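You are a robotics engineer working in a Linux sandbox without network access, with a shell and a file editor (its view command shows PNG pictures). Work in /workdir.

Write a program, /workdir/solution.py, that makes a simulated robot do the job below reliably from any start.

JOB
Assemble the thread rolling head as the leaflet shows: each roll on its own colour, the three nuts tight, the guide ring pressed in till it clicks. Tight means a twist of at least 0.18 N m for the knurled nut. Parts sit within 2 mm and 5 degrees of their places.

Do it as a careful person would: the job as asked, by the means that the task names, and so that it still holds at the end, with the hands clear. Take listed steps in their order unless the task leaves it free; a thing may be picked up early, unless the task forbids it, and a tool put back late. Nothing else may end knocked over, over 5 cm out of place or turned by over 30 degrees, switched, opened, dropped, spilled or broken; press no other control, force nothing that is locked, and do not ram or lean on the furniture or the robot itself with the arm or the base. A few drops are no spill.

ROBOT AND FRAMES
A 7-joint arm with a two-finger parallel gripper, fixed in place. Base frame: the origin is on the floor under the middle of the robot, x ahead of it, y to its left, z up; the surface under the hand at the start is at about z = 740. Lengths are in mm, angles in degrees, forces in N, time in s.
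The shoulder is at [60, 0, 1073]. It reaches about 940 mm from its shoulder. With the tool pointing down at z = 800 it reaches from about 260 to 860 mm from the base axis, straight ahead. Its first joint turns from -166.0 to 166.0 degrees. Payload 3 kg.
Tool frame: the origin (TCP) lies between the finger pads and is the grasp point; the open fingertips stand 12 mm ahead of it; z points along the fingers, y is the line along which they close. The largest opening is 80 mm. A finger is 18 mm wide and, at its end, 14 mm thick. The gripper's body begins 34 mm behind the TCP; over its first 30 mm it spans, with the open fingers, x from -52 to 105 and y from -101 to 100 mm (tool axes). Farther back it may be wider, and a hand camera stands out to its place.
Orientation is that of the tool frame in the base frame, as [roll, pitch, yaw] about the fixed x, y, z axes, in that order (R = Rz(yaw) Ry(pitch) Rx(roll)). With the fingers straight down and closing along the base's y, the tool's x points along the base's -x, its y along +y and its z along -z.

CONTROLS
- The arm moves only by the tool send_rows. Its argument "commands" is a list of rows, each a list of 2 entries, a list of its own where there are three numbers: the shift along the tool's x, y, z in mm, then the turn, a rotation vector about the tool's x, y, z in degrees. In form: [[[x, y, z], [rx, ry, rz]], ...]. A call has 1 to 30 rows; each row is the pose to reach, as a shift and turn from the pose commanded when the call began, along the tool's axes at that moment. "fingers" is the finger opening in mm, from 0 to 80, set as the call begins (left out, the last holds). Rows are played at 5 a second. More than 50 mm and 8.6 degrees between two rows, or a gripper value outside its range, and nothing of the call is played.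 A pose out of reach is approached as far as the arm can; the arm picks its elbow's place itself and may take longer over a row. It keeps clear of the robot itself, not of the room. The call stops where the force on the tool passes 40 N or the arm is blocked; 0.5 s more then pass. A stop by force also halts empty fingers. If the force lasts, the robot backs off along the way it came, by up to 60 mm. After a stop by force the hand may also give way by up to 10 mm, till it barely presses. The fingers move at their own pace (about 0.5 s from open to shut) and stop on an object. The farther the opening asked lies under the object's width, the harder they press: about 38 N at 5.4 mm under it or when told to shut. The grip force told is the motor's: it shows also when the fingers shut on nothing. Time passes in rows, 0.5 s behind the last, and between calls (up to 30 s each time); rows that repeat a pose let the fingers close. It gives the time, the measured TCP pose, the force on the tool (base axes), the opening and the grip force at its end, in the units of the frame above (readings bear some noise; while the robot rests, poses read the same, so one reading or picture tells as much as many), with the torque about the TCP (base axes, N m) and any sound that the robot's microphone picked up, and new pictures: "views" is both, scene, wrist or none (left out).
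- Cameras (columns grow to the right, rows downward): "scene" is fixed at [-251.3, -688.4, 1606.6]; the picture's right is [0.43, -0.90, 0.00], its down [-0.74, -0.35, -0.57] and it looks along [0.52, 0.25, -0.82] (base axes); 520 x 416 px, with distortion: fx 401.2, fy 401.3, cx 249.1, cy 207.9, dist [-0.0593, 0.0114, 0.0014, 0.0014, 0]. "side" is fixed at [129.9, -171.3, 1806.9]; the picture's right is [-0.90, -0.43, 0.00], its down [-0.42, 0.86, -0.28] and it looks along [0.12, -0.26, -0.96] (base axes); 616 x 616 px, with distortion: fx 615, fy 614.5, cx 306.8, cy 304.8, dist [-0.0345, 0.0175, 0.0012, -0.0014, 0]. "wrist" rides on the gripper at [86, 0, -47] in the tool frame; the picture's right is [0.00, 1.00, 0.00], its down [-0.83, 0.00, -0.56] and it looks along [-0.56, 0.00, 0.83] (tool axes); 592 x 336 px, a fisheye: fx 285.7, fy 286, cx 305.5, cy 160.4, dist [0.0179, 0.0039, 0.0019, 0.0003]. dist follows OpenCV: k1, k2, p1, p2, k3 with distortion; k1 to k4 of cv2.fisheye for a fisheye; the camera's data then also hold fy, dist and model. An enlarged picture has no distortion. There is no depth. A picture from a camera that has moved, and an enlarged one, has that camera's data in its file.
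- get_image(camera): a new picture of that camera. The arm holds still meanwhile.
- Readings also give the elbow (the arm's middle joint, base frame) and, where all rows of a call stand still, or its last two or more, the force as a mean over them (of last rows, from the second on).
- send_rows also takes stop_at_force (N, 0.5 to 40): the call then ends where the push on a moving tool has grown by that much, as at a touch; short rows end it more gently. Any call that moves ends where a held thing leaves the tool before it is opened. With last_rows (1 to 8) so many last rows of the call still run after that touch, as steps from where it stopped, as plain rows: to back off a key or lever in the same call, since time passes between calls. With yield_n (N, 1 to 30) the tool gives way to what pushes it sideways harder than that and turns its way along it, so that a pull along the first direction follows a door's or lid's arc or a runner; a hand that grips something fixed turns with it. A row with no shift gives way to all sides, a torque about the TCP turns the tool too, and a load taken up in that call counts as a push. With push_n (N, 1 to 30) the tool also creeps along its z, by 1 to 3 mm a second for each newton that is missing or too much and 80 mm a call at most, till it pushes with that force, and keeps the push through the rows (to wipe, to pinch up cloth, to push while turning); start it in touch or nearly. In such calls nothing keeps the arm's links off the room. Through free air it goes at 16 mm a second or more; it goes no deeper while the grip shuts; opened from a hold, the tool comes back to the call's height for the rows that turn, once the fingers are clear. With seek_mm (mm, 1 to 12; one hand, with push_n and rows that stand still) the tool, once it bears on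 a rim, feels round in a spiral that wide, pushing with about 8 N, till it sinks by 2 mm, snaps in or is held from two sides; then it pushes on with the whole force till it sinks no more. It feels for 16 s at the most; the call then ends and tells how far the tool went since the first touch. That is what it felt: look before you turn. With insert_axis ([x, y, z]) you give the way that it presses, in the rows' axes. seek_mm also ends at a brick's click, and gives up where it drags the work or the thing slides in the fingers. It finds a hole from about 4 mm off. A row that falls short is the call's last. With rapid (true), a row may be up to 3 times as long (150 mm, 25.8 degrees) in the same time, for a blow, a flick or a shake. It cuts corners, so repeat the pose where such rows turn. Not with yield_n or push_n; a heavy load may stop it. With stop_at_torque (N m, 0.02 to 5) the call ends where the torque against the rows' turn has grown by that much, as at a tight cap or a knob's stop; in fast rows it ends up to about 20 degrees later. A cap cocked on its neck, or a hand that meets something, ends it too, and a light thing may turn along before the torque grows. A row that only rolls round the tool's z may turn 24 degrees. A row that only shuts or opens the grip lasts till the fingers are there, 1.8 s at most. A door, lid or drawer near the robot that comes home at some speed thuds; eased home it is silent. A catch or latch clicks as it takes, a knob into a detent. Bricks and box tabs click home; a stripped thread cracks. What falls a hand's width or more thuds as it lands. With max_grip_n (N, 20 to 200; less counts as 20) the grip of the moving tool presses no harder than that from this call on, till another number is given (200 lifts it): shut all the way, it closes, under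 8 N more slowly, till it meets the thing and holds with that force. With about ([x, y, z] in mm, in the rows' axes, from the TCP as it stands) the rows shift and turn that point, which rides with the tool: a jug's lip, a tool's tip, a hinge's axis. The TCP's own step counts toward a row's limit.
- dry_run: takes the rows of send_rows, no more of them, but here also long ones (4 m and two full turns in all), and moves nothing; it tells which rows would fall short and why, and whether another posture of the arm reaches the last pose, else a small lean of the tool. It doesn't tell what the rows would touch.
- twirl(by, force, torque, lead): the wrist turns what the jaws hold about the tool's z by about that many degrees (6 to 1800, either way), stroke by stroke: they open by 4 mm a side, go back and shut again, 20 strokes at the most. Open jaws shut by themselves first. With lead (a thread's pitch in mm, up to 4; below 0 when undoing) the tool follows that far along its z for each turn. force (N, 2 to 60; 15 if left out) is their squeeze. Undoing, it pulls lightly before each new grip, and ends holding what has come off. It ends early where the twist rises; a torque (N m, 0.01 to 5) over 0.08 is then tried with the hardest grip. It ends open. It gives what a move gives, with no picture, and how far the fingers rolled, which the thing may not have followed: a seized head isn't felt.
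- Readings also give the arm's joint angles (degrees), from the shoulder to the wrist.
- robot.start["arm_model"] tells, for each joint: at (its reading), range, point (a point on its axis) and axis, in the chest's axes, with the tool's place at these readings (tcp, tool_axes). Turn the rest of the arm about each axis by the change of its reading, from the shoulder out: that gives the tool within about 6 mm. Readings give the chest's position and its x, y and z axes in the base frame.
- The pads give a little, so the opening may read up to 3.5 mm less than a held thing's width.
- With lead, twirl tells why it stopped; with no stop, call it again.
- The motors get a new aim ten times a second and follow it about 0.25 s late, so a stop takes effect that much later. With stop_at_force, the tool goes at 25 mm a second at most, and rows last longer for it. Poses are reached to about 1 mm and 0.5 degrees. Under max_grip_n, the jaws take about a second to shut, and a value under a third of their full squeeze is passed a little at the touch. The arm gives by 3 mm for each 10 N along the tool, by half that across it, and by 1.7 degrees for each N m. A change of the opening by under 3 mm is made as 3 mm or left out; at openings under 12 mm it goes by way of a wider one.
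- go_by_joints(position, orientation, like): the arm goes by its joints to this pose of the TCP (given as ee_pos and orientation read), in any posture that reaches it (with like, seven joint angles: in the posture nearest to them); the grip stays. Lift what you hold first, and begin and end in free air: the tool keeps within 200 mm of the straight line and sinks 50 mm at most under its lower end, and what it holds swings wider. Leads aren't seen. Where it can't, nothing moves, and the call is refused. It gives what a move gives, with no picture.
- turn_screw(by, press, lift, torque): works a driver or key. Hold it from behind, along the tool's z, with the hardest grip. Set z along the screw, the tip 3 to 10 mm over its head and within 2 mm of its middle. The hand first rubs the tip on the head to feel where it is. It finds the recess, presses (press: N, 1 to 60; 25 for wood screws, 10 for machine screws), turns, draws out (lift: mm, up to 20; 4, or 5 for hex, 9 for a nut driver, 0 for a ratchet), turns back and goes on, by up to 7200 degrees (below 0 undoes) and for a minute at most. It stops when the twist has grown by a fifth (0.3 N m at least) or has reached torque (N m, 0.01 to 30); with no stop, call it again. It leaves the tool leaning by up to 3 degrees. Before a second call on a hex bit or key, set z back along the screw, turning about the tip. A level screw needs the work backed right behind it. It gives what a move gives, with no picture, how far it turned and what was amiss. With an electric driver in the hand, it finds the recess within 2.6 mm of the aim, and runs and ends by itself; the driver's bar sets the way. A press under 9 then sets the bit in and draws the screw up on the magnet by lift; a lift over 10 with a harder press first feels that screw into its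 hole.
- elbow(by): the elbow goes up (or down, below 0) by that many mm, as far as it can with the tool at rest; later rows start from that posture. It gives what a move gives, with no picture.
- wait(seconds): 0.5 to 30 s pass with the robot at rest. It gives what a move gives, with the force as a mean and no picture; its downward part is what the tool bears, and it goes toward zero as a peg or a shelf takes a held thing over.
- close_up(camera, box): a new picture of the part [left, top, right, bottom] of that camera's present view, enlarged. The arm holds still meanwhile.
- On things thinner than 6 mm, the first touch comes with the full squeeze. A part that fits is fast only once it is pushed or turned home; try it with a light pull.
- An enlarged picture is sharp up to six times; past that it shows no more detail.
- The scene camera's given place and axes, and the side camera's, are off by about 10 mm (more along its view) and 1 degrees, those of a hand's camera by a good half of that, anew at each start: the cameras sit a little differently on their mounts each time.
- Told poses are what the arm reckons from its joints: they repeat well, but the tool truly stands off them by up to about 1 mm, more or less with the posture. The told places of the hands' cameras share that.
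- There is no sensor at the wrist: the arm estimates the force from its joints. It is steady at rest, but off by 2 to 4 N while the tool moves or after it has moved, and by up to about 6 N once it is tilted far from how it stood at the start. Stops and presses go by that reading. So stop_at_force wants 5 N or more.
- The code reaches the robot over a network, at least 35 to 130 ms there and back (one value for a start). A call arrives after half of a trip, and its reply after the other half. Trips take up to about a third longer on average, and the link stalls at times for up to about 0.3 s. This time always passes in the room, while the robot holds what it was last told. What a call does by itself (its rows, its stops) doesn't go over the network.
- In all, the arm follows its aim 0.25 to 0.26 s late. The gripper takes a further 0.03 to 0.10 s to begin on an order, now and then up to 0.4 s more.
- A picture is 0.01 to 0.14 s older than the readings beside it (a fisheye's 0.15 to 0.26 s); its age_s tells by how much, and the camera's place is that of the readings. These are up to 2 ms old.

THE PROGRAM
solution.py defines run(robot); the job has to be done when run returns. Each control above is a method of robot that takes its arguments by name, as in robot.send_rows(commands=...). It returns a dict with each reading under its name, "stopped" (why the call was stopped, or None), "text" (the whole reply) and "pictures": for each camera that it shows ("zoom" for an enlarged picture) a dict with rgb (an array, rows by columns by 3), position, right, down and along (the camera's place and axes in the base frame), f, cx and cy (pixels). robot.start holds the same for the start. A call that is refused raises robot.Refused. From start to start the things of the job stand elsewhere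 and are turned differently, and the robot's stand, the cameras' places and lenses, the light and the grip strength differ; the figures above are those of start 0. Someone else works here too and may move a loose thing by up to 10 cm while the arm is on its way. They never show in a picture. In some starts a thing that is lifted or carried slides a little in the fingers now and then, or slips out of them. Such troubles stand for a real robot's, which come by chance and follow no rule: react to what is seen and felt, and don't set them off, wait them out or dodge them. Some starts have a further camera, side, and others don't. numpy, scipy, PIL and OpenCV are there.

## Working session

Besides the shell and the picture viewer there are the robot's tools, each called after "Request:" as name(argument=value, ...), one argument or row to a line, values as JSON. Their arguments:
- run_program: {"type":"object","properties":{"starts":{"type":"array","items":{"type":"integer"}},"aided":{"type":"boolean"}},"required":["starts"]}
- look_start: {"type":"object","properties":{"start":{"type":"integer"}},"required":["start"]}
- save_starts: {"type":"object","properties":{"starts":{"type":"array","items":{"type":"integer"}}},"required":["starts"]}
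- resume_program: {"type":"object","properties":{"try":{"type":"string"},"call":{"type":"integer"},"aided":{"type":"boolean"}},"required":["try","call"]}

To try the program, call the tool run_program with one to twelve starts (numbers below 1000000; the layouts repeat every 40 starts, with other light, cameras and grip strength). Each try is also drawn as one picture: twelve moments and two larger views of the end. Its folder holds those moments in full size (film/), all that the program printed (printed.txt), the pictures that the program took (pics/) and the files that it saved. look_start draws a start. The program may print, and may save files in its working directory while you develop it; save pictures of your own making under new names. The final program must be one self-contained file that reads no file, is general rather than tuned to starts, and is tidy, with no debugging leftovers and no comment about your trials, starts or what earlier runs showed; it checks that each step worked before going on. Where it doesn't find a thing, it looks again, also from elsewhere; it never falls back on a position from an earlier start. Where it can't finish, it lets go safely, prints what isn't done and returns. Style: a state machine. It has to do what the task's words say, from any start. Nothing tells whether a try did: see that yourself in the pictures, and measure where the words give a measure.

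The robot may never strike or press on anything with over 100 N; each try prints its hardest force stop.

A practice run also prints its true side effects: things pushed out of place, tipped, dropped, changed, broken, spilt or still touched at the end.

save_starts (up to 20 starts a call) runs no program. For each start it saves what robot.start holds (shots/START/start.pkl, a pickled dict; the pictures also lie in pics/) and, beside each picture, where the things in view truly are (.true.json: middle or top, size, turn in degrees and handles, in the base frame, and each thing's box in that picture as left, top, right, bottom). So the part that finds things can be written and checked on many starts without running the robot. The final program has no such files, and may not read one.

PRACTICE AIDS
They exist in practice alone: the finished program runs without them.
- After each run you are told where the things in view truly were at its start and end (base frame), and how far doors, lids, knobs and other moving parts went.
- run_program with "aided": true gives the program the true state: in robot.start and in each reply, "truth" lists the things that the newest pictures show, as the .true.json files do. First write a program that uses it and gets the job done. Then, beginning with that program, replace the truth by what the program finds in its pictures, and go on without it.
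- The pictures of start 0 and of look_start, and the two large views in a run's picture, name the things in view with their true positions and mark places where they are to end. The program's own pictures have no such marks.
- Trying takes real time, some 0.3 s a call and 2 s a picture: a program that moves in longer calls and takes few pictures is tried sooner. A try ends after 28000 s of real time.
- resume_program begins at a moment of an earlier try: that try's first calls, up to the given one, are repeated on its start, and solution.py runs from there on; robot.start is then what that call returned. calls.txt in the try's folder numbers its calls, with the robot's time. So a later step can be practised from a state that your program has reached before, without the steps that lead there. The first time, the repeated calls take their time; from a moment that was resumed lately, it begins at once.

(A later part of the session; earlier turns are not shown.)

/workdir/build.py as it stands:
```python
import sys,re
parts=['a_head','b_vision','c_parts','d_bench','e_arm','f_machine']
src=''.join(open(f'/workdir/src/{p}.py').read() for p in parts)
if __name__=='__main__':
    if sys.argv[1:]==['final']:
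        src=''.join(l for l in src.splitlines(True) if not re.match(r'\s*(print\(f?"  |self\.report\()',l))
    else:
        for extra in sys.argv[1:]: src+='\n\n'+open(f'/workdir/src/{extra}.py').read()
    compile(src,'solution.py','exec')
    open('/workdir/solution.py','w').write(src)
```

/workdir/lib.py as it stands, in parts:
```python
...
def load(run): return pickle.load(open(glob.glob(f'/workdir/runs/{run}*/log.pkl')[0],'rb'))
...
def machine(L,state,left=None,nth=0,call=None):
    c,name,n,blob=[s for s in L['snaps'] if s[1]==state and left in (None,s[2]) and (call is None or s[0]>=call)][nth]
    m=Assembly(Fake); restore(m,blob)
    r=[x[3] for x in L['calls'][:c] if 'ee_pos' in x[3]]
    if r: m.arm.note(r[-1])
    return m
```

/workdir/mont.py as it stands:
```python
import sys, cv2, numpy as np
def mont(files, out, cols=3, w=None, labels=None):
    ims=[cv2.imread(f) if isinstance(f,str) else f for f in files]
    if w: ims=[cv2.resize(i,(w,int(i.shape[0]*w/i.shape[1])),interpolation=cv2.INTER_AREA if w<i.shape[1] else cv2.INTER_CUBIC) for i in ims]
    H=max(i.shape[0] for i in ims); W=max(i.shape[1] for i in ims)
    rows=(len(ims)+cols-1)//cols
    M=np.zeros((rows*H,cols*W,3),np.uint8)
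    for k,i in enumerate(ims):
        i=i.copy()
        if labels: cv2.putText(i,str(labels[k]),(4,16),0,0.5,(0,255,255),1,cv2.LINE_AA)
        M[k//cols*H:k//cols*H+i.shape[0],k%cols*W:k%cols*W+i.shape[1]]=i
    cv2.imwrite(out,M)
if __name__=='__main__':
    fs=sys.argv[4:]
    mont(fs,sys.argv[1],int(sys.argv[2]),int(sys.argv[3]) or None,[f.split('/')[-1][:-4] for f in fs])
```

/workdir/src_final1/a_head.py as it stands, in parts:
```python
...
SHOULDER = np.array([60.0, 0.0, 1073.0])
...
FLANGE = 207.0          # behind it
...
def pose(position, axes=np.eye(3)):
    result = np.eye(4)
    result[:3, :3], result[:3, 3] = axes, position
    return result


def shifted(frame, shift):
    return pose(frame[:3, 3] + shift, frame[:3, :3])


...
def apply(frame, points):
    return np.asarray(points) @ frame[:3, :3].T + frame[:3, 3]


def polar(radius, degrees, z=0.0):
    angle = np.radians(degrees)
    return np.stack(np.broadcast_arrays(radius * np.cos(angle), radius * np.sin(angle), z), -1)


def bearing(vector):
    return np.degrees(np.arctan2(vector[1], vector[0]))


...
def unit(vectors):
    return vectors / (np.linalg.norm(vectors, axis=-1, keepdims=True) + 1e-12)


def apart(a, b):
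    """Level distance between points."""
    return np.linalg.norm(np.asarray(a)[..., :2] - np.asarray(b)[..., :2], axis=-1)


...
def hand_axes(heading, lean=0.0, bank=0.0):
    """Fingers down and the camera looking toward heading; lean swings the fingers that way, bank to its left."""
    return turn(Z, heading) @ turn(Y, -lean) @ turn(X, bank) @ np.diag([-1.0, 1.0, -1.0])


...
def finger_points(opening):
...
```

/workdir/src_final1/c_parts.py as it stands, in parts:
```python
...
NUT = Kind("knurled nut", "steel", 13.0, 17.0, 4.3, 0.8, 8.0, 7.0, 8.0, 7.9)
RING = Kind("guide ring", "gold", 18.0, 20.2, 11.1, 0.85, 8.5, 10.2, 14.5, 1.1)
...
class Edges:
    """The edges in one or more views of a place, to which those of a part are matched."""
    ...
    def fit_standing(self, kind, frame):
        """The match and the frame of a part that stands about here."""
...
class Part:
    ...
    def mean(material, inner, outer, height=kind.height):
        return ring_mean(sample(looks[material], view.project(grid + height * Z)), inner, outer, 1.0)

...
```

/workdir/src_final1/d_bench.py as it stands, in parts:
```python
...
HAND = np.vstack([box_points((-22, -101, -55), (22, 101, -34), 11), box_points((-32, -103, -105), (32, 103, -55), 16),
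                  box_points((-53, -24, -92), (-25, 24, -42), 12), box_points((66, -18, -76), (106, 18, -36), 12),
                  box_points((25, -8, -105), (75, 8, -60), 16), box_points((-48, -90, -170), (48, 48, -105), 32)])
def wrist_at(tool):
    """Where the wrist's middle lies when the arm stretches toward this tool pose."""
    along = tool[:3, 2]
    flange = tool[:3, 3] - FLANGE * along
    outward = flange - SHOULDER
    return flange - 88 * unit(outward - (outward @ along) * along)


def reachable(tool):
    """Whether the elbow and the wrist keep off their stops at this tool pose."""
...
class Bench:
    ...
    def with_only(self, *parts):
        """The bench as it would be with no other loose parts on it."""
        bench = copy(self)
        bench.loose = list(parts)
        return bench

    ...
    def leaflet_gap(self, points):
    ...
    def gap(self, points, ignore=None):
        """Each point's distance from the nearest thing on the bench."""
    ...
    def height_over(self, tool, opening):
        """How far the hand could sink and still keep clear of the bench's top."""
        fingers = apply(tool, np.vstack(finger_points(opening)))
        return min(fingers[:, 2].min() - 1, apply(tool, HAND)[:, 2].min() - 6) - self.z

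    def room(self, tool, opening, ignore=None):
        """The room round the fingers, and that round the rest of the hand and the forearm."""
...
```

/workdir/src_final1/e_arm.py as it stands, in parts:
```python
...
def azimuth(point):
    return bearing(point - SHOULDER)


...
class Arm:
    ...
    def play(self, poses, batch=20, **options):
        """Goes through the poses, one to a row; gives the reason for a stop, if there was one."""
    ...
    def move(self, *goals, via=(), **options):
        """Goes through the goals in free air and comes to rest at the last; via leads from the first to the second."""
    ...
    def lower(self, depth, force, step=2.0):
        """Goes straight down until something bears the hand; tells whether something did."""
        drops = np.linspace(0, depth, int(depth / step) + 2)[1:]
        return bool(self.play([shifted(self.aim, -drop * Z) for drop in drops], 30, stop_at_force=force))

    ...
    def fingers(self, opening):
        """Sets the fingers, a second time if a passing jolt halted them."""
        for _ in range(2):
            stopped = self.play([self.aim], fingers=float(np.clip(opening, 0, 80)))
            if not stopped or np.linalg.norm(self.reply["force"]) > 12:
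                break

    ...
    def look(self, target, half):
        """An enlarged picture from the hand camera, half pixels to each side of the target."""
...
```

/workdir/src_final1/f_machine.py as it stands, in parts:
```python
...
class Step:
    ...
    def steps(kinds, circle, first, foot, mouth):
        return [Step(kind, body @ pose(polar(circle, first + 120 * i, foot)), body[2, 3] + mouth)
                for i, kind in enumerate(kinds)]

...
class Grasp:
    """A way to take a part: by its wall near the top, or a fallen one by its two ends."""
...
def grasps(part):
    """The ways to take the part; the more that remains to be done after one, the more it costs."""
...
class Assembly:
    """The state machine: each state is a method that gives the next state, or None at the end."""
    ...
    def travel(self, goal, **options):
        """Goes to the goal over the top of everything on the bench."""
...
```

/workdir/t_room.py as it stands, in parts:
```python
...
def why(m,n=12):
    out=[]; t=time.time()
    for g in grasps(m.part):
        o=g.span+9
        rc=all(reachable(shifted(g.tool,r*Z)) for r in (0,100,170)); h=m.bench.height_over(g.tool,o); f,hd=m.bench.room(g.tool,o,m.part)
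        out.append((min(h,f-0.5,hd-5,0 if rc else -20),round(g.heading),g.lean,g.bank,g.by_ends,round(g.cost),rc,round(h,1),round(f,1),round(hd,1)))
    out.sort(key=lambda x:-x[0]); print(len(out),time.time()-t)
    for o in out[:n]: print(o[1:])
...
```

```bash
cd /workdir; cat src/e_arm.py; cat lib.py; cat src/z_dev.py; cat t_room.py
```

```text
# ---------------------------------------------------------------- the arm

ROW_LENGTH, ROW_ANGLE = 46.0, 7.8   # the most from one row to the next


class Trouble(Exception):
    """A step did not go as it should."""


class OutOfReach(Trouble):
    """The arm cannot take up a pose."""


def azimuth(point):
    return bearing(point - SHOULDER)


def hand_pose(position, heading, lean=0.0, bank=0.0):
    """A tool pose whose heading is counted from the direction away from the robot."""
    return pose(position, hand_axes(azimuth(position) + heading, lean, bank))


def heading_of(tool):
    return wrap(bearing(tool[:3, 1]) - 90 - azimuth(tool[:3, 3]) - 45) + 45


def viewing_pose(target, heading, lean, span):
    """The tool pose that aims the hand camera at the target."""
    axes = hand_axes(azimuth(target) + heading, lean)
    return pose(target - axes @ (CAMERA_AT + span * CAMERA_AXES[:, 2]), axes)


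def at_height(tool, z):
    return shifted(tool, (z - tool[2, 3]) * Z)


def distance(a, b):
    """How far two tool poses differ, taken at a hand's breadth."""
    return np.linalg.norm(a[:3, 3] - b[:3, 3]) + 50 * Rotation.from_matrix(a[:3, :3].T @ b[:3, :3]).magnitude()


def halfway(a, b, share):
    spin = Rotation.from_matrix(a[:3, :3].T @ b[:3, :3]).as_rotvec()
    return pose(a[:3, 3] + share * (b[:3, 3] - a[:3, 3]), a[:3, :3] @ Rotation.from_rotvec(share * spin).as_matrix())


def between(start, goal, via=()):
    """Eased poses from start to goal by way of some places, round the robot's base and within the wrist's range."""
    def attitude(tool):
        tilt = Rotation.from_matrix(hand_pose(tool[:3, 3], heading_of(tool))[:3, :3].T @ tool[:3, :3])
        return np.r_[heading_of(tool), tilt.as_rotvec(degrees=True)]

    def tool_at(share):
        radius, around, z = (np.interp(share * marks[-1], marks, column) for column in columns)
        heading, *tilt = first + share * (last - first)
        upright = hand_pose(SHOULDER * [1, 1, 0] + polar(radius, around, z), heading)
        return upright @ pose(np.zeros(3), Rotation.from_rotvec(tilt, degrees=True).as_matrix())

    first, last = attitude(start), attitude(goal)
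    places = np.array([start[:3, 3], *via, goal[:3, 3]])
    columns = apart(places, SHOULDER), [azimuth(place) for place in places], places[:, 2]
    marks = along_way(places)
    shares = np.linspace(0, 1, 3 * len(places))
    tools = np.array([tool_at(share) for share in shares])
    moves = np.linalg.inv(tools[:-1]) @ tools[1:]
    rows = np.maximum(np.linalg.norm(moves[:, :3, 3], axis=1) / ROW_LENGTH,
                      np.degrees(Rotation.from_matrix(moves[:, :3, :3]).magnitude()) / ROW_ANGLE)
    rows = np.r_[0, np.cumsum(rows + 1e-6)]
    times = np.linspace(0, 1, int(1.5 * rows[-1]) + 2)[1:]
    return [tool_at(share) for share in np.interp(rows[-1] * times ** 2 * (3 - 2 * times), rows, shares)]


def along_way(places):
    """How far each of the places lies from the first, by way of the others."""
    return np.r_[0, np.cumsum(np.linalg.norm(np.diff(places, axis=0), axis=1) + 1e-6)]


class Arm:
    """The robot's controls in terms of poses, and its latest readings."""

    def __init__(self, robot):
        self.robot = robot
        self.mount = np.zeros(6)
        self.lens = robot.start["pictures"]["wrist"]
        self.shut = False       # whether the fingers were last told to grip
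        self.clicked = False    # whether a click was heard since this was last cleared
        self.cramped = False    # whether it fell short of a pose since it last took up the plain posture
        self.note(robot.start)

    def note(self, reply):
        """Takes in a reply; gives the reason why the call ended early, if it did."""
        self.reply = reply
        self.tool = pose(reply["ee_pos"], Rotation.from_euler("xyz", reply["orientation"], degrees=True).as_matrix())
        self.aim = self.tool
        self.width = reply["grip_width"]
        self.clicked |= any(sound in str(reply.get("heard")) for sound in ("snap", "click"))
        fell_short = "out of reach" in reply.get("text", "")
        self.cramped |= fell_short
        return reply.get("stopped") or ("out of reach" if fell_short else None)

    def send(self, shifts, turns, **options):
        """Sends rows; gives the reason for a stop, if there was one."""
        self.shut = options["fingers"] == 0 if "fingers" in options else self.shut
        commands = np.stack([shifts, turns], 1).tolist()
        return self.note(self.robot.send_rows(commands=commands, **options))

    def play(self, poses, batch=20, **options):
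        """Goes through the poses, one to a row; gives the reason for a stop, if there was one."""
        for first in range(0, len(poses), batch):
            goals = poses[first:first + batch]
            rows = np.linalg.inv(self.aim) @ goals
            turns = Rotation.from_matrix(rows[:, :3, :3]).as_rotvec(degrees=True)
            stopped = self.send(rows[:, :3, 3], turns, **options)
            if stopped:
                return stopped
            self.aim = goals[-1]
        return None

    def move(self, *goals, via=(), **options):
        """Goes through the goals in free air and comes to rest at the last; via leads from the first to the second."""
        poses = [self.aim]
        for index, goal in enumerate(goals):
            if distance(poses[-1], goal) > 1.5 or goal is goals[-1]:
                poses += between(poses[-1], goal, via if index == 1 else ())
        stopped = self.play(poses[1:] + poses[-1:], **options)
        if stopped == "out of reach" or not stopped and distance(self.tool, goals[-1]) > 6:
            raise OutOfReach("the arm falls short")
        if stopped:
            raise Trouble(stopped)
        self.aim = halfway(self.aim, self.tool, 0.3)

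    def lower(self, depth, force, step=2.0):
        """Goes straight down until something bears the hand; tells whether something did."""
        drops = np.linspace(0, depth, int(depth / step) + 2)[1:]
        return bool(self.play([shifted(self.aim, -drop * Z) for drop in drops], 30, stop_at_force=force))

    def feel_in(self, width, force):
        """Presses straight down, feeling round for the hole where the part bears on a rim."""
        down = self.aim[:3, :3].T @ -Z
        self.send(*np.zeros((2, 2, 3)), push_n=force, seek_mm=width, insert_axis=down.tolist())

    def roll(self, degrees, pace, sink=0.0, **options):
        """Turns the upright hand clockwise, pace degrees to a row, while it sinks; gives the reason for a stop."""
        shares = np.linspace(0, 1, int(abs(degrees) / pace) + 2)[1:, None]
        goal = self.aim @ pose(sink * Z, turn(Z, degrees))
        stopped = self.send(shares * sink * Z, shares * degrees * Z, **options)
        if not stopped:
            self.aim = goal
        return stopped

    def unwind(self):
        """Takes up the plain posture, high over the bench, if the arm is cramped or its shoulder has wound up."""
        around = azimuth(self.tool[:3, 3])
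        if not self.cramped and abs(self.reply["joint angles"][0] - around) < 55:
            return
        raised = at_height(self.aim, max(self.aim[2, 3], 1020))
        plain = hand_pose(SHOULDER * [1, 1, 0] + polar(543, around, 1060), 0)
        for goal in (raised, hand_pose(raised[:3, 3], heading_of(raised)), plain):
            with suppress(OutOfReach):
                self.move(goal)
        self.cramped = False
        orientation = Rotation.from_matrix(plain[:3, :3]).as_euler("xyz", degrees=True)
        with suppress(self.robot.Refused):
            self.note(self.robot.go_by_joints(position=plain[:3, 3].tolist(), orientation=orientation.tolist(),
                                              like=[around, 0, 0, 120, 0, 60, 0]))

    def fingers(self, opening):
        """Sets the fingers, a second time if a passing jolt halted them."""
        for _ in range(2):
            stopped = self.play([self.aim], fingers=float(np.clip(opening, 0, 80)))
            if not stopped or np.linalg.norm(self.reply["force"]) > 12:
                break

    def release(self, opening):
        """Takes the push off the held part, then opens the fingers."""
        if self.tool[2, 3] > self.aim[2, 3] + 0.5:
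            self.play([at_height(self.aim, self.tool[2, 3])])
        self.fingers(opening)

    def grips(self, width):
        return -4.5 < self.width - width < 1.5

    def look(self, target, half):
        """An enlarged picture from the hand camera, half pixels to each side of the target."""
        ray = (apply(np.linalg.inv(self.tool), target) - CAMERA_AT) @ CAMERA_AXES
        pixel = [self.lens["cx"], self.lens["cy"]] + self.lens["f"] * np.radians(angle_between(ray, Z)) * unit(ray[:2])
        column, row = np.clip(pixel, half, np.array(self.lens["rgb"].shape[1::-1]) - half)
        box = [int(edge) for edge in (column - half, row - half, column + half, row + half)]
        view = mounted_view(self.robot.close_up(camera="wrist", box=box)["pictures"]["zoom"], self.tool, self.mount)
        for finger in finger_points(self.width):
            view.hide(apply(self.tool, finger), 4)
        return view


import pickle,sys,time,json,glob,build
exec(build.src)
np.set_printoptions(suppress=True,linewidth=170,precision=2)
from mont import mont
def overlay(v,kind,frame,size=None,px=450,label=None):
    p,t=facing_edges(kind,frame,v); uv=v.project(apply(frame,p))
    c=(uv.min(0)+uv.max(0))/2 if len(uv) else v.centre; h=size or (int(np.abs(uv-c).max()*1.15+12) if len(uv) else 200)
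    k=px/(2*h); M=np.array([[k,0,px/2-k*c[0]],[0,k,px/2-k*c[1]]])
    im=cv2.warpAffine(v.rgb.astype(np.uint8)[...,::-1].copy(),M,(px,px),flags=cv2.INTER_CUBIC)
    for q in uv@M[:,:2].T+M[:,2]: cv2.circle(im,tuple(np.round(q*16).astype(int)),16,(255,0,255),-1,cv2.LINE_AA,4)
    if label: cv2.putText(im,label,(3,14),0,0.42,(0,255,255),1,cv2.LINE_AA)
    return im
def truth(s): return json.load(open(f'shots/{s}/pics/000_scene.true.json'))['things']
KN={k.name:k for k in KINDS}
def load(run): return pickle.load(open(glob.glob(f'/workdir/runs/{run}*/log.pkl')[0],'rb'))
def view_of(d):
    v=View(dict(rgb=cv2.imdecode(d['png'],1),f=d['f'],cx=d['c'][0],cy=d['c'][1]),d['position'],d['axes'])
    for f in finger_points(d['width']): v.hide(apply(d['tool'],f),4)
    return v
def bgr(v): return v.rgb.astype(np.uint8)[...,::-1].copy()
def dots(im,v,kind,frame,col=(255,0,255)):
    p,t=facing_edges(kind,frame,v)
    for q in v.project(apply(frame,p)): cv2.circle(im,tuple(np.round(q*16).astype(int)),18,col,-1,cv2.LINE_AA,4)
    return im
exec(open('/workdir/src/z_dev.py').read().replace('def run(robot)','def dev_run(robot)').replace('Assembly.report = report',''))
class Fake:
    Refused=Exception
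    start=dict(pictures=dict(wrist={}),ee_pos=[0,0,0],orientation=[0,0,0],grip_width=80)
def machine(L,state,left=None,nth=0,call=None):
    c,name,n,blob=[s for s in L['snaps'] if s[1]==state and left in (None,s[2]) and (call is None or s[0]>=call)][nth]
    m=Assembly(Fake); restore(m,blob)
    r=[x[3] for x in L['calls'][:c] if 'ee_pos' in x[3]]
    if r: m.arm.note(r[-1])
    return m
import pickle, traceback, base64, zlib, sys, time


class Logged:
    def __init__(self, robot):
        self.robot, self.start, self.Refused = robot, robot.start, robot.Refused
        self.calls = []
        self.state = ''

    def __getattr__(self, name):
        def call(**kw):
            r = getattr(self.robot, name)(**kw)
            self.calls.append((self.state, name, kw, {k: v for k, v in r.items() if k != 'pictures'}))
            if r.get('stopped') and 'stop_at_force' not in kw and 'stop_at_torque' not in kw or 'heard' in r['text']:
                print('  !', len(self.calls), self.state, r.get('ee_pos'), r.get('grip_width'), r.get('stopped'), r.get('heard'))
            return r
        return call


DEV_TEXT = 330
STOP_AT = None
RESUME = None


def snapshot(m):
    def enc(o):
        if isinstance(o, Part): return ('Part', o.kind.name, o.frame, o.sureness, o.checked)
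        if isinstance(o, Step): return ('Step', o.kind.name, o.seat, o.mouth)
        if isinstance(o, Grasp): return ('Grasp', enc(o.part), o.heading, o.lean, o.bank, o.cost, o.by_ends, o.ahead)
        if isinstance(o, list): return [enc(x) for x in o]
        return o
    d = {k: enc(v) for k, v in m.__dict__.items() if k not in ('robot', 'arm', 'bench', 'overviews') and not callable(v)}
    b = m.bench and {k: enc(v) for k, v in m.bench.__dict__.items() if k not in ('grid', 'clutter_gap', 'clutter')}
    return zlib.compress(pickle.dumps((d, b, m.arm.mount, (m.arm.shut, m.arm.clicked))))


def restore(m, blob):
    K = {k.name: k for k in KINDS}
    def dec(o):
        if isinstance(o, tuple) and isinstance(o[0], str) and o[0] == 'Part': return Part(K[o[1]], *o[2:])
        if isinstance(o, tuple) and isinstance(o[0], str) and o[0] == 'Step': return Step(K[o[1]], o[2], o[3])
        if isinstance(o, tuple) and isinstance(o[0], str) and o[0] == 'Grasp': return Grasp(dec(o[1]), *o[2:])
        if isinstance(o, list): return [dec(x) for x in o]
        return o
    d, b, m.arm.mount, (m.arm.shut, m.arm.clicked) = pickle.loads(zlib.decompress(blob))
    m.__dict__.update({k: dec(v) for k, v in d.items()})
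    if b:
        m.bench = Bench(m.body)
        m.bench.__dict__.update({k: dec(v) for k, v in b.items()})
        m.bench.map_clutter()
        for p in m.bench.loose:
            if m.part is not None and p.kind is m.part.kind and np.allclose(p.frame, m.part.frame): m.part = p


def report(self, edges, kind, frame, found, match):
    t = self.arm.tool
    d = t[:3, :3].T @ (found[:3, 3] - frame[:3, 3])
    w = t[:3, :3].T @ Rotation.from_matrix(found[:3, :3] @ frame[:3, :3].T).as_rotvec(degrees=True)
    print(f'  inhand {match:.2f}', d.round(2), w.round(1), 'w', self.arm.width)


Assembly.report = report


def run(robot):
    log = Logged(robot)
    views, snaps = [], []
    if RESUME:
        log.start = dict(robot.get_image(camera='wrist'))
        log.start.update({k: v for k, v in robot.wait(seconds=0.5).items() if k != 'pictures'})
    m = Assembly(log)
    look = m.arm.look
    def logged_look(*a, **k):
        v = look(*a, **k)
        views.append(dict(call=len(log.calls), state=log.state, png=cv2.imencode('.png', v.rgb.astype(np.uint8))[1], f=v.focal, c=v.centre,
                          position=v.position, axes=v.axes, tool=m.arm.tool, width=m.arm.width, held=m.held,
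                          kind=m.part and m.part.kind.name, frame=m.part and m.part.frame, seat=m.steps[0].seat if m.steps else None))
        return v
    m.arm.look = logged_look
    first = 'find_head'
    if RESUME:
        first, blob = RESUME
        restore(m, base64.b85decode(blob))
    out = open('dev.txt', 'w'); real = sys.stdout; sys.stdout = out
    names = [n for n in STATES if hasattr(Assembly, n)]
    def wrapped(name):
        f = getattr(Assembly, name)
        def g():
            log.state = name
            snaps.append((len(log.calls), name, len(m.steps), snapshot(m)))
            if name in LOUD: print(f'{name} c{len(log.calls)} t{m.arm.reply["time_s"]:.0f}', m.steps[0].kind.name if m.steps else '', flush=True)
            if STOP_AT and STOP_AT(name, m): raise SystemExit
            return f(m)
        g.__name__ = name
        return g
    for n in names: setattr(m, n, wrapped(n))
    if RESUME: m.find_head = getattr(m, first)
    try:
        m.run()
    except SystemExit:
        pass
    except Exception:
        traceback.print_exc(file=sys.stdout, limit=-3)
    print('END', 'steps left', len(m.steps))
    sys.stdout = real; out.close()
    print(open('dev.txt').read().split('\n')[-2])
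    pickle.dump(dict(calls=log.calls, views=views, snaps=snaps, truth=robot.start.get('truth'), drops=globals().get('_rng', {}).get('log')), open('log.pkl', 'wb'))


STATES = 'find_head calibrate survey choose search make_room approach grip relay carry align insert withdraw tighten press check resume_nut finish recover give_up'.split()
LOUD = ('make_room', 'survey', 'choose', 'relay', 'search', 'recover', 'finish')
from lib import *
def why(m,n=12):
    out=[]; t=time.time()
    for g in grasps(m.part):
        o=g.span+9
        rc=all(reachable(shifted(g.tool,r*Z)) for r in (0,100,170)); h=m.bench.height_over(g.tool,o); f,hd=m.bench.room(g.tool,o,m.part)
        out.append((min(h,f-0.5,hd-5,0 if rc else -20),round(g.heading),g.lean,g.bank,g.by_ends,round(g.cost),rc,round(h,1),round(f,1),round(hd,1)))
    out.sort(key=lambda x:-x[0]); print(len(out),time.time()-t)
    for o in out[:n]: print(o[1:])
if __name__=='__main__':
    L=load(sys.argv[1]); m=machine(L,'approach',int(sys.argv[2]),int(sys.argv[3]))
    print(m.part.middle,m.part.tilt,'head dir',wrap(bearing(m.body[:3,3]-m.part.middle)-azimuth(m.part.middle)),'axis',wrap(bearing(m.part.frame[:3,2])-azimuth(m.part.middle)))
    why(m)
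```

```bash
cd /workdir; sed -n 100,125p src/f_machine.py; cat src/x_short.py src/x_one.py; cat t_mc.py; sed -n 1,117p src/a_head.py | grep -n -E "SHOULDER|FLANGE|FOREARM|UPPER_ARM|FINGERTIP|CAMERA_AT|def " ; grep -n -A14 "def hand_axes" src/*.py | head -30; grep -n -A10 "def finger_points" src/*.py; cat > src/x_survey.py <<'E'
STOP_AT = lambda name, m: name == 'choose'
E
python3 build.py z_dev x_survey
```

```text
def grasps(part):
    """The ways to take the part; the more that remains to be done after one, the more it costs."""
    if part.lying:
        away = bearing(part.frame[:3, 2]) - azimuth(part.middle)
        other_way = Grasp(part, away, cost=25) if part.kind.collar else Grasp(part.end_for_end(), away)
        square = [Grasp(part, away + 180), other_way]
        if abs(part.tilt - 90) < 16:
            square += [Grasp(part, away + side, cost=60 + abs(ahead), by_ends=True, ahead=ahead)
                       for side in (-90, 90) for ahead in (0, -4, 4, -8, 8)]
        ways = [replace(way, heading=wrap(way.heading + skew - 45) + 45, cost=way.cost + 2 * abs(skew))
                for way in square for skew in (0, -12, 12, -24, 24)]
    else:
        ways = [Grasp(part, heading) for heading in HEADINGS]
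    ideal = 0 if part.upright else RIGHTING_LEAN
    for bank in (0, 6, -6, 12, -12, 18, -18)[:3 if part.kind is PLATE else None]:
        for lean in sorted(LEANS, key=lambda lean: abs(lean - ideal)):
            detour = (8 if part.upright else 25) * bool(lean != ideal or bank) + abs(lean - ideal) / 3 + abs(bank)
            if part.lying and part.tilt - lean - STEEPEST_LEAN > part.kind.steady_tilt:
                detour += 15
            yield from (replace(way, lean=lean, bank=bank, cost=way.cost + detour)
                        for way in ways if -100 <= way.heading <= 190)


class Assembly:
    """The state machine: each state is a method that gives the next state, or None at the end."""

DROP_P = 1.0
STOP_AT = lambda name, m: len(m.steps) <= 15
_first = {}
STOP_AT = lambda name, m: len(m.steps) < _first.setdefault('n', len(m.steps))
from lib import *
rng=np.random.default_rng(int(sys.argv[1]))
files=sorted(glob.glob('runs/02[03]*/log.pkl')+glob.glob('runs/021*/log.pkl'))
M=[];emp=[]
for f in files:
    L=pickle.load(open(f,'rb')); s=[s for s in L['snaps'] if s[1]=='choose'][0]; m=Assembly(Fake); restore(m,s[3]); M.append(m); del L
    for p in m.bench.loose:
        c=(p.middle*[1,1,0]+[0,0,m.bench.z+1])[None]
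        emp.append((m.bench.base_gap(c)[0]-p.kind.extent,m.bench.leaflet_gap(c)[0]/np.sin(np.radians(51))-p.kind.extent,apart(p.middle,SHOULDER),*apply(np.linalg.inv(m.body),p.middle)[:2]))
E=np.array(emp)
if sys.argv[1]=='0':
    print('base gap',np.sort(E[:,0])[:12].round(),'leaf',np.sort(E[:,1])[:12].round(),'r',np.sort(E[:,2])[[0,1,2,3,-4,-3,-2,-1]].round(),E[:,3:].min(0),E[:,3:].max(0))
t0=time.time(); n=0; bad=[]
while time.time()-t0<500:
    m=M[rng.integers(len(M))]; steps=leaflet_steps(m.body); k=rng.integers(17); kind=steps[k].kind
    c=apply(m.body,[rng.uniform(-230,200),rng.uniform(-460,460),-FACE_HEIGHT]); c1=(c+Z)[None]
    bg=m.bench.base_gap(c1)[0]-kind.extent; lg=m.bench.leaflet_gap(c1)[0]/np.sin(np.radians(51))-kind.extent; r=apart(c,SHOULDER)
    if bg<12 or lg<12 or not 245<r<885 or m.bench.cells(m.bench.clutter_gap,c)<kind.extent+12: continue
    b=m.bench.with_only(); b.fitted=[Part(s.kind,s.seat) for s in steps[:k]]
    m.part=Part(kind,pose(c,turn(Z,rng.uniform(0,120)))); n+=1
    if m.plan_grasp(b) is None: bad.append((kind.name.split()[-1],round(bg),round(lg),round(r),round(apart(c,m.body[:3,3]))))
print(n,len(bad)); print(sorted(bad))
22:SHOULDER = np.array([60.0, 0.0, 1073.0])
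23:CAMERA_AT = np.array([86.0, 0.0, -47.5])
25:FINGERTIP = 12.0        # ahead of the grasp point
26:FLANGE = 207.0          # behind it
27:UPPER_ARM, FOREARM = 327.0, 393.0
44:def turn(axis, degrees):
48:def pose(position, axes=np.eye(3)):
54:def shifted(frame, shift):
58:def swung(frame, spin, pivot):
62:def spun(frame, angles):
67:def apply(frame, points):
71:def polar(radius, degrees, z=0.0):
76:def bearing(vector):
80:def wrap(degrees, period=360.0):
84:def unit(vectors):
88:def apart(a, b):
93:def angle_between(a, b):
97:def hand_axes(heading, lean=0.0, bank=0.0):
102:def box_points(low, high, spacing):
110:def finger_points(opening):
112:    finger = np.vstack([box_points((-9, half, -6), (9, half + 14, FINGERTIP), 4.5),
src/a_head.py:97:def hand_axes(heading, lean=0.0, bank=0.0):
src/a_head.py-98-    """Fingers down and the camera looking toward heading; lean swings the fingers that way, bank to its left."""
src/a_head.py-99-    return turn(Z, heading) @ turn(Y, -lean) @ turn(X, bank) @ np.diag([-1.0, 1.0, -1.0])
src/a_head.py-100-
src/a_head.py-101-
src/a_head.py-102-def box_points(low, high, spacing):
src/a_head.py-103-    """Points over the faces of a box."""
src/a_head.py-104-    ticks = [np.linspace(a, b, int(np.ceil(abs(b - a) / spacing)) + 1) for a, b in zip(low, high)]
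src/a_head.py-105-    grid = np.stack(np.meshgrid(*ticks, indexing="ij"), -1).reshape(-1, 3)
src/a_head.py-106-    return grid[(np.isclose(grid, low) | np.isclose(grid, high)).any(1)]
src/a_head.py-107-
src/a_head.py-108-
src/a_head.py-109-@cache
src/a_head.py-110-def finger_points(opening):
src/a_head.py-111-    half = opening / 2
src/a_head.py:110:def finger_points(opening):
src/a_head.py-111-    half = opening / 2
src/a_head.py-112-    finger = np.vstack([box_points((-9, half, -6), (9, half + 14, FINGERTIP), 4.5),
src/a_head.py-113-                        box_points((-10, half + 3, -20), (10, half + 20, -10), 5),
src/a_head.py-114-                        box_points((-10, half + 3, -34), (10, half + 26, -24), 7)])
src/a_head.py-115-    return [finger, finger * [1, -1, 1]]
src/a_head.py-116-
src/a_head.py-117-
```

Request:
run_program(
  starts=[38],
  aided=true,
)

```text
start 38: the program ran to its end; ended at 38 s after 22 calls; force stops 0; side effects: none; picture: runs/037_start38/film.png
truly, at the start (base frame, mm): roll spindle middle [397.0, 377.0, 763.0], turned -3.0 degrees; bronze bush middle [180.0, 456.0, 753.0], turned 36.0 degrees; red thread roll middle [377.0, 140.0, 753.0], turned 14.0 degrees; spacer sleeve middle [531.0, -19.0, 753.0], turned 65.0 degrees; roll spindle middle [438.0, 418.0, 763.0], turned 71.0 degrees; bronze bush middle [390.0, 218.0, 753.0], turned -17.0 degrees; yellow thread roll middle [252.0, 243.0, 753.0], turned 14.0 degrees; spacer sleeve middle [554.0, 94.0, 753.0], turned 82.0 degrees; roll spindle middle [116.0, 510.0, 763.0], turned 13.0 degrees; bronze bush middle [427.0, 193.0, 753.0], turned 148.0 degrees; blue thread roll middle [309.0, 309.0, 753.0], turned -6.0 degrees; spacer sleeve middle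 [667.0, -65.0, 753.0], turned 62.0 degrees; head plate middle [660.0, 138.0, 748.0], turned -14.0 degrees; knurled nut middle [856.0, 338.0, 748.0], turned -120.0 degrees; knurled nut middle [768.0, 253.0, 748.0], turned -37.0 degrees; knurled nut middle [638.0, 283.0, 748.0], turned 160.0 degrees
truly, at the end (base frame, mm): roll spindle middle [397.0, 377.0, 763.0], turned -3.0 degrees; bronze bush middle [180.0, 456.0, 753.0], turned 36.0 degrees; red thread roll middle [377.0, 140.0, 753.0], turned 14.0 degrees; spacer sleeve middle [531.0, -19.0, 753.0], turned 65.0 degrees; roll spindle middle [438.0, 418.0, 763.0], turned 71.0 degrees; bronze bush middle [390.0, 218.0, 753.0], turned -17.0 degrees; yellow thread roll middle [252.0, 243.0, 753.0], turned 14.0 degrees; spacer sleeve middle [554.0, 94.0, 753.0], turned 82.0 degrees; roll spindle middle [116.0, 510.0, 763.0], turned 13.0 degrees; bronze bush middle [427.0, 193.0, 753.0], turned 148.0 degrees; blue thread roll middle [309.0, 309.0, 753.0], turned -6.0 degrees; spacer sleeve middle [667.0, -65.0, 753.0], turned 62.0 degrees; head plate middle [660.0, 138.0, 748.0], turned -14.0 degrees; knurled nut middle [856.0, 338.0, 748.0], turned -120.0 degrees; knurled nut middle [768.0, 253.0, 748.0], turned -37.0 degrees; knurled nut middle [638.0, 283.0, 748.0], turned 160.0 degrees
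END steps left 17
```

```bash
cd /workdir; python3 build.py final; cat > t38.py <<'E'
from lib import *
from t_room import why
L=load('037'); m=machine(L,'choose')
b=m.bench
print(b.leaflet[0][:3,3],bearing(b.leaflet[0][:3,0]),b.leaflet[1])
nuts=[p for p in b.loose if p.kind is NUT]
for p in nuts: print(p.middle, apply(np.linalg.inv(b.leaflet[0]),p.middle), apart(p.middle,SHOULDER), azimuth(p.middle))
m.part=min(nuts,key=lambda p:apart(p.middle,np.array([856,338,0])))
m.bench=b.with_only(m.part)
why(m,20)
for g in grasps(m.part):
    if g.bank==0 and g.heading in(0,):
        t=g.tool; w=wrist_at(t)
        arm = np.vstack([apply(t, -FLANGE * Z), w + np.arange(0, 250, 50)[:, None] * unit(SHOULDER - w)])
        print(g.heading,g.lean,[reachable(shifted(t,r*Z)) for r in (0,100,170)],round(np.linalg.norm(w-SHOULDER)),round(m.bench.height_over(t,35),1),'hand',m.bench.gap(apply(t,HAND)).min().round(),'arm',m.bench.gap(arm).round())
E
python3 t38.py; ls runs/036_start38/pics | tail -12; python3 -c "
import json;d=json.load(open('shots/0/pics/000_scene.true.json'));print(d.keys(),[t['name'] for t in d['things']])"
```

```text
[578.91 455.28 740.25] 39.546083806051406 211.03551732268673
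[637.65 282.25 748.75] [ -64.88 -170.83    8.5 ] 642.9185978657188 26.04103736073753
[767.67 252.84 748.75] [  16.66 -276.29    8.5 ] 751.4805777487699 19.660916486572066
[854.6  337.58 748.75] [ 137.65 -266.29    8.5 ] 863.338540034415 23.017958416039296
2744 3.2638556957244873
(80, 0, 0, False, 0, False, np.float64(8.0), np.float64(26.9), np.float64(-9.7))
(90, 0, 0, False, 0, False, np.float64(8.0), np.float64(33.3), np.float64(-2.5))
(100, 0, 0, False, 0, False, np.float64(8.0), np.float64(40.4), np.float64(-0.1))
(110, 0, 0, False, 0, False, np.float64(8.0), np.float64(42.6), np.float64(0.9))
(120, 0, 0, False, 0, False, np.float64(8.0), np.float64(35.4), np.float64(-12.4))
(70, 10, 0, False, 11, False, np.float64(8.0), np.float64(24.8), np.float64(-13.6))
(80, 10, 0, False, 11, False, np.float64(8.0), np.float64(30.7), np.float64(-4.0))
(90, 10, 0, False, 11, False, np.float64(8.0), np.float64(35.7), np.float64(5.4))
(100, 10, 0, False, 11, False, np.float64(8.0), np.float64(40.2), np.float64(7.9))
(110, 10, 0, False, 11, False, np.float64(8.0), np.float64(41.5), np.float64(9.0))
(120, 10, 0, False, 11, False, np.float64(8.0), np.float64(37.3), np.float64(6.0))
(130, 10, 0, False, 11, False, np.float64(8.0), np.float64(32.3), np.float64(-7.2))
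(70, 16, 0, False, 13, False, np.float64(8.0), np.float64(26.2), np.float64(-10.5))
(80, 16, 0, False, 13, False, np.float64(8.0), np.float64(30.5), np.float64(-0.4))
(90, 16, 0, False, 13, False, np.float64(8.0), np.float64(34.8), np.float64(10.7))
(100, 16, 0, False, 13, False, np.float64(8.0), np.float64(39.8), np.float64(13.4))
(110, 16, 0, False, 13, False, np.float64(8.0), np.float64(41.2), np.float64(14.5))
(120, 16, 0, False, 13, False, np.float64(8.0), np.float64(36.2), np.float64(11.4))
(130, 16, 0, False, 13, False, np.float64(8.0), np.float64(31.2), np.float64(-0.1))
(140, 16, 0, False, 13, False, np.float64(8.0), np.float64(27.3), np.float64(-14.6))
0 0 [False, False, False] 782 8.0 hand -53.0 arm [ 66. 106. 144. 184. 187. 165.]
0 -10 [False, False, False] 818 8.0 hand -50.0 arm [ 66.  92. 126. 164. 204. 191.]
0 10 [False, False, False] 751 8.0 hand -54.0 arm [ 77. 119. 159. 182. 157. 142.]
0 16 [False, False, False] 734 8.0 hand -53.0 arm [ 85. 124. 165. 164. 139. 130.]
0 -20 [False, False, False] 856 8.0 hand -47.0 arm [ 75.  78. 105. 140. 179. 214.]
0 22 [False, np.True_, np.True_] 720 8.0 hand -54.0 arm [ 93. 127. 167. 143. 122. 118.]
0 -25 [False, False, False] 875 8.0 hand -45.0 arm [ 80.  72.  94. 127. 165. 204.]
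0 26 [False, np.True_, np.True_] 712 3.6 hand -54.0 arm [ 97. 127. 153. 130. 110. 111.]
0 -30 [False, False, False] 895 8.0 hand -44.0 arm [ 85.  69.  84. 114. 150. 189.]
0 32 [np.True_, np.True_, np.True_] 702 -7.7 hand -56.0 arm [103. 127. 133. 111.  94. 100.]
0 -35 [False, False, False] 914 8.0 hand -42.0 arm [ 89.  70.  75. 101. 135. 173.]
0 -40 [False, False, False] 934 8.0 hand -40.0 arm [ 93.  74.  69.  88. 119. 156.]
0 -47 [False, False, False] 960 7.6 hand -39.0 arm [ 98.  81.  68.  73.  99. 133.]
0 -54 [False, False, False] 986 -0.9 hand -37.0 arm [103.  88.  74.  65.  80. 110.]
544_zoom.json
544_zoom.png
546_zoom.json
546_zoom.png
548_zoom.json
548_zoom.png
553_zoom.json
553_zoom.png
556_zoom.json
556_zoom.png
558_zoom.json
558_zoom.png
dict_keys(['time_s', 'things']) ['roll spindle', 'bronze bush', 'red thread roll', 'spacer sleeve', 'roll spindle', 'bronze bush', 'yellow thread roll', 'spacer sleeve', 'roll spindle', 'bronze bush', 'blue thread roll', 'spacer sleeve', 'head plate', 'knurled nut', 'knurled nut', 'knurled nut']
```

```bash
cd /workdir; grep -n -E "^(NUT|SLEEVE|BUSH|SPINDLE|RING|ROLLS|PLATE) ?=" -A3 src/c_parts.py | head -50; cat > t38b.py <<'E'
from lib import *
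L=load('037'); m=machine(L,'choose')
b=m.bench
nuts=[p for p in b.loose if p.kind is NUT]
m.part=min(nuts,key=lambda p:apart(p.middle,np.array([856,338,0])))
b=b.with_only(m.part)
out=[]
for h in list(range(-100,191,10)):
  for lean in range(-20,37,4):
    for bank in range(-30,31,3):
      g=Grasp(m.part,h,lean,bank); t=g.tool
      span=np.linalg.norm(wrist_at(t)-SHOULDER)
      if span>730: continue
      o=g.span+9
      ho=b.height_over(t,o)
      if ho<-12: continue
      f,hd=b.room(t,o,m.part)
      out.append((min(712-span,ho,hd-2),h,lean,bank,round(span),round(ho,1),round(f),round(hd,1),round(apply(t,HAND)[:,2].min()-b.z,1)))
out.sort(key=lambda x:-x[0])
for o in out[:25]: print([float(x) for x in o[1:]])
E
python3 t38b.py
```

```text
44:SPINDLE = Kind("roll spindle", "steel", 7.0, 47.0, 0.0, 1.5, 19.0)
45:BUSH = Kind("bronze bush", "gold", 11.0, 26.0, 7.25, 1.0, 17.0)
46:ROLLS = [Kind(colour + " thread roll", colour.replace("yellow", "gold"), 22.5, 26.0, 11.25, 1.0, 14.0,
47-              paint=(12.45, 20.5))
48-         for colour in COLOURS]
49:SLEEVE = Kind("spacer sleeve", "black", 8.0, 27.0, 4.3, 0.8, 17.0)
50:PLATE = Kind("head plate", "steel", 19.4, 17.0, 14.7, 0.85, 8.5, 7.0)
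51:NUT = Kind("knurled nut", "steel", 13.0, 17.0, 4.3, 0.8, 8.0, 7.0, 8.0, 7.9)
52:RING = Kind("guide ring", "gold", 18.0, 20.2, 11.1, 0.85, 8.5, 10.2, 14.5, 1.1)
53-KINDS = [PLATE, *ROLLS, RING, NUT, BUSH, SLEEVE, SPINDLE]
54-
55-PLATE_THICKNESS = 7.0
[100.0, 8.0, -27.0, 715.0, -4.9, 40.0, 2.2, 3.7]
[100.0, 4.0, -27.0, 713.0, -5.0, 40.0, -0.0, 4.5]
[110.0, 0.0, -27.0, 715.0, -5.0, 44.0, 2.2, 5.4]
[100.0, 12.0, -27.0, 717.0, -4.7, 38.0, 4.6, 2.8]
[90.0, 12.0, -24.0, 717.0, -3.5, 33.0, -3.2, 8.2]
[90.0, 24.0, -27.0, 714.0, -5.5, 31.0, -1.9, 0.5]
[90.0, 20.0, -27.0, 713.0, -4.8, 33.0, -3.6, 1.2]
[110.0, 4.0, -27.0, 718.0, -5.0, 44.0, 5.7, 4.5]
[90.0, 16.0, -24.0, 718.0, -3.3, 33.0, -1.4, 7.3]
[110.0, 0.0, -30.0, 710.0, -6.1, 44.0, 2.4, -0.1]
[120.0, 0.0, -30.0, 715.0, -6.1, 39.0, 2.7, -0.1]
[100.0, 0.0, -24.0, 717.0, -3.8, 39.0, -4.1, 11.0]
[100.0, 0.0, -30.0, 707.0, -6.1, 39.0, -4.4, -0.1]
[100.0, 0.0, -27.0, 712.0, -5.0, 39.0, -4.6, 5.4]
[110.0, -4.0, -27.0, 712.0, -5.0, 40.0, -4.6, 4.5]
[100.0, 4.0, -30.0, 708.0, -6.9, 40.0, -0.3, -0.9]
[110.0, -4.0, -30.0, 707.0, -6.9, 40.0, -4.2, -0.9]
[110.0, 4.0, -30.0, 713.0, -6.9, 44.0, 5.9, -0.9]
[90.0, 20.0, -24.0, 719.0, -3.1, 32.0, 0.3, 6.4]
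[110.0, -4.0, -24.0, 717.0, -3.7, 40.0, -5.0, 10.1]
[90.0, 8.0, -24.0, 717.0, -3.7, 32.0, -5.0, 9.2]
[100.0, 4.0, -24.0, 719.0, -3.7, 40.0, 0.3, 10.1]
[90.0, 16.0, -27.0, 712.0, -4.5, 32.0, -5.3, 2.0]
[100.0, 16.0, -27.0, 719.0, -4.5, 37.0, 7.3, 2.0]
[120.0, 4.0, -30.0, 720.0, -6.9, 39.0, 7.2, -0.9]
```

```bash
cd /workdir; nproc; cat > t38c.py <<'E'
from lib import *
from scipy.optimize import differential_evolution
L=load('037'); m=machine(L,'choose')
b=m.bench
nuts=[p for p in b.loose if p.kind is NUT]
part=min(nuts,key=lambda p:apart(p.middle,np.array([856,338,0])))
b=b.with_only(); top=part.middle*[1,1,0]+part.top*Z
def fp(o):
    h=o/2
    f=np.array([(x,y,z) for x in(-9,9) for y,z in((h,12),(h+14,12),(h+20,-10),(h+26,-24))]); return np.vstack([f,f*[1,-1,1]])
def terms(x):
    h,lean,bank,px,off,depth=x
    A=hand_axes(azimuth(top)+h,lean,bank); y=unit(A[:,1]*[1,1,0])
    o=26+5+2*abs(off)
    t=pose(top-A@[px,off,12-depth],A)
    P=apply(np.linalg.inv(t),np.array([top+13*y,top-13*y]))
    w=wrist_at(t); arm=np.vstack([apply(t,-FLANGE*Z),w+np.arange(0,250,50)[:,None]*unit(SHOULDER-w)])
    H=apply(t,HAND)
    return dict(span=713-np.linalg.norm(w-SHOULDER),over=10-P[:,2].max(),x=7-abs(P[:,0]).max(),fing=apply(t,fp(o))[:,2].min()-b.z-1,hb=H[:,2].min()-b.z-4,
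                leaf=b.leaflet_gap(H).min()-2,arm=b.leaflet_gap(arm).min()-60)
for rng in((-120,-80),(-80,0),(0,60),(60,120),(120,180),(180,210)):
    r=differential_evolution(lambda x:-min(terms(x).values()),[rng,(-60,60),(-35,35),(-9,9),(-24,24),(0,20)],popsize=15,maxiter=120,seed=1,polish=False)
    print(rng,round(-r.fun,1),r.x.round(1),{k:float(round(v,1)) for k,v in terms(r.x).items()},flush=True)
print('drag')
def terms2(x):
    h,lean,bank=x
    A=hand_axes(azimuth(top)+h,lean,bank); F=fp(0)@A.T
    t=pose(top+polar(3,azimuth(top))-F[F[:,2].argmin()],A)
    w=wrist_at(t); arm=np.vstack([apply(t,-FLANGE*Z),w+np.arange(0,250,50)[:,None]*unit(SHOULDER-w)])
    H=apply(t,HAND)
    return dict(span=712-np.linalg.norm(w-SHOULDER),hb=H[:,2].min()-b.z-6,leaf=b.leaflet_gap(H).min()-2,arm=b.leaflet_gap(arm).min()-60)
for rng in((-100,-80),(-80,0),(0,60),(60,120),(120,180),(180,190)):
    r=differential_evolution(lambda x:-min(terms2(x).values()),[rng,(-60,60),(-45,45)],popsize=15,maxiter=80,seed=1,polish=False)
    print(rng,round(-r.fun,1),r.x.round(1),{k:float(round(v,1)) for k,v in terms2(r.x).items()},flush=True)
E
python3 t38c.py
```

```text
2
(-120, -80) -2.2 [-108.2  -52.3   25.1    2.7  -23.9    1.8] {'span': -2.2, 'over': -2.2, 'x': 1.6, 'fing': -1.9, 'hb': -2.2, 'leaf': -2.2, 'arm': 87.2}
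(-80, 0) -8.7 [-33.    2.   33.1  -7.7   6.9   0.4] {'span': -8.6, 'over': -8.7, 'x': -1.0, 'fing': -8.5, 'hb': -8.7, 'leaf': -8.7, 'arm': 99.1}
(0, 60) -5.8 [ 60.   31.4   0.8  -8.7 -24.    0. ] {'span': -5.8, 'over': -2.1, 'x': -1.8, 'fing': 6.4, 'hb': -5.8, 'leaf': -5.8, 'arm': 98.2}
(60, 120) -1.4 [103.9  -5.  -24.1  -7.9   0.    5.8] {'span': -1.4, 'over': -1.4, 'x': -1.4, 'fing': -1.4, 'hb': 7.2, 'leaf': -1.4, 'arm': 42.5}
(120, 180) -2.4 [120.1   0.1 -27.2   2.4   0.    5.5] {'span': -2.4, 'over': -2.4, 'x': 4.6, 'fing': -2.4, 'hb': 2.8, 'leaf': -2.4, 'arm': 63.5}
(180, 210) -1.2 [209.9 -56.6 -26.3  -5.5  24.    2.4] {'span': -1.2, 'over': -1.2, 'x': -1.2, 'fing': 4.7, 'hb': -1.2, 'leaf': -1.2, 'arm': 113.1}
drag
(-100, -80) -3.7 [-92.8 -46.6  32.3] {'span': -3.7, 'hb': -3.7, 'leaf': -3.7, 'arm': 92.5}
(-80, 0) -12.7 [-33.9  -0.   41.8] {'span': -12.6, 'hb': -12.7, 'leaf': -12.7, 'arm': 99.6}
(0, 60) -14.1 [ 0.  33.5 40.2] {'span': -14.0, 'hb': -14.1, 'leaf': -14.1, 'arm': 104.7}
(60, 120) 2.7 [ 99.7  -0.  -32.7] {'span': 2.7, 'hb': 2.7, 'leaf': 2.7, 'arm': 57.6}
(120, 180) -1.2 [120.    4.4 -34.4] {'span': -1.2, 'hb': -1.2, 'leaf': -1.2, 'arm': 76.1}
(180, 190) -7.7 [190.  -50.9 -35.8] {'span': 0.3, 'hb': -7.7, 'leaf': -7.6, 'arm': 101.9}
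```

```bash
cd /workdir; cat res.py; cat > src/x_drag.py <<'E'
def _experiment(m):
    arm = m.arm
    m.bench.fitted = [Part(s.kind, s.seat) for s in m.steps[:15]]
    m.steps = m.steps[15:]
    nut = min((p for p in m.bench.loose if p.kind is NUT), key=lambda p: apart(p.middle, np.array([856, 338, 0])))
    m.bench.loose = [nut] + [p for p in m.bench.loose if p.kind is RING]
    m.part = nut
    print('ring', [p.middle for p in m.bench.loose])
    def tool_on(top, h, lean, bank):
        axes = hand_axes(azimuth(top) + h, lean, bank)
        tips = np.vstack(finger_points(0)) @ axes.T
        low = tips[tips[:, 2] < tips[:, 2].min() + 0.1].mean(0)
        return pose(top - low, axes)
    top = nut.middle * [1, 1, 0] + nut.top * Z
    tool = tool_on(top, 100, 0, -33)
    m.travel(shifted(tool, 45 * Z), fingers=80)
    match, frame = Edges(arm.look(nut.middle, 130)).fit_standing(NUT, nut.frame)
    print('seen', match, frame[:3, 3], arm.reply['joint angles'])
    top = frame[:3, 3] + NUT.height * Z + polar(4, azimuth(top))
    tool = tool_on(top, 100, 0, -33)
    arm.move(shifted(tool, 25 * Z), fingers=0)
    arm.move(shifted(tool, 8 * Z))
    print('over', arm.tool[:3, 3] - tool[:3, 3], arm.reply['force'], arm.width)
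    print('touch', arm.lower(14, 5, 1.0), arm.tool[:3, 3] - tool[:3, 3], arm.reply['force'])
    arm.look(nut.middle, 130)
    start = arm.aim
    for k in range(3):
        stopped = arm.play([shifted(start, polar(-2 * (5 * k + i), azimuth(top))) for i in range(1, 6)])
        print('drag', stopped, arm.tool[:3, 3] - tool[:3, 3], arm.reply['force'])
        arm.look(nut.middle, 130)
    arm.move(shifted(arm.aim, 45 * Z))
    arm.fingers(80)
    arm.look(nut.middle, 130)
    raise SystemExit
Assembly.choose = _experiment
E
python3 res.py 037 choose 17 x_drag
```

```text
"""res.py RUN state steps_left [nth] [extra...]: builds solution.py to resume there; prints the call number"""
import sys,pickle,glob,base64,build
run,state,left=sys.argv[1:4]; rest=sys.argv[4:]
nth=int(rest.pop(0)) if rest and rest[0].lstrip('-').isdigit() else 0
f=glob.glob(f'/workdir/runs/{run}*/log.pkl')[0]
L=pickle.load(open(f,'rb'))
c,name,n,blob=[s for s in L['snaps'] if s[1]==state and s[2]==int(left)][nth]
src=build.src+'\n\n'+open('src/z_dev.py').read()+f'\nRESUME = ({name!r}, {base64.b85encode(blob)!r})\n'
for e in rest: src+='\n\n'+open(f'src/{e}.py').read()
open('solution.py','w').write(src)
print(f.split('/')[-2],'call',c+L.get('base',0))
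037_start38 call 22
```

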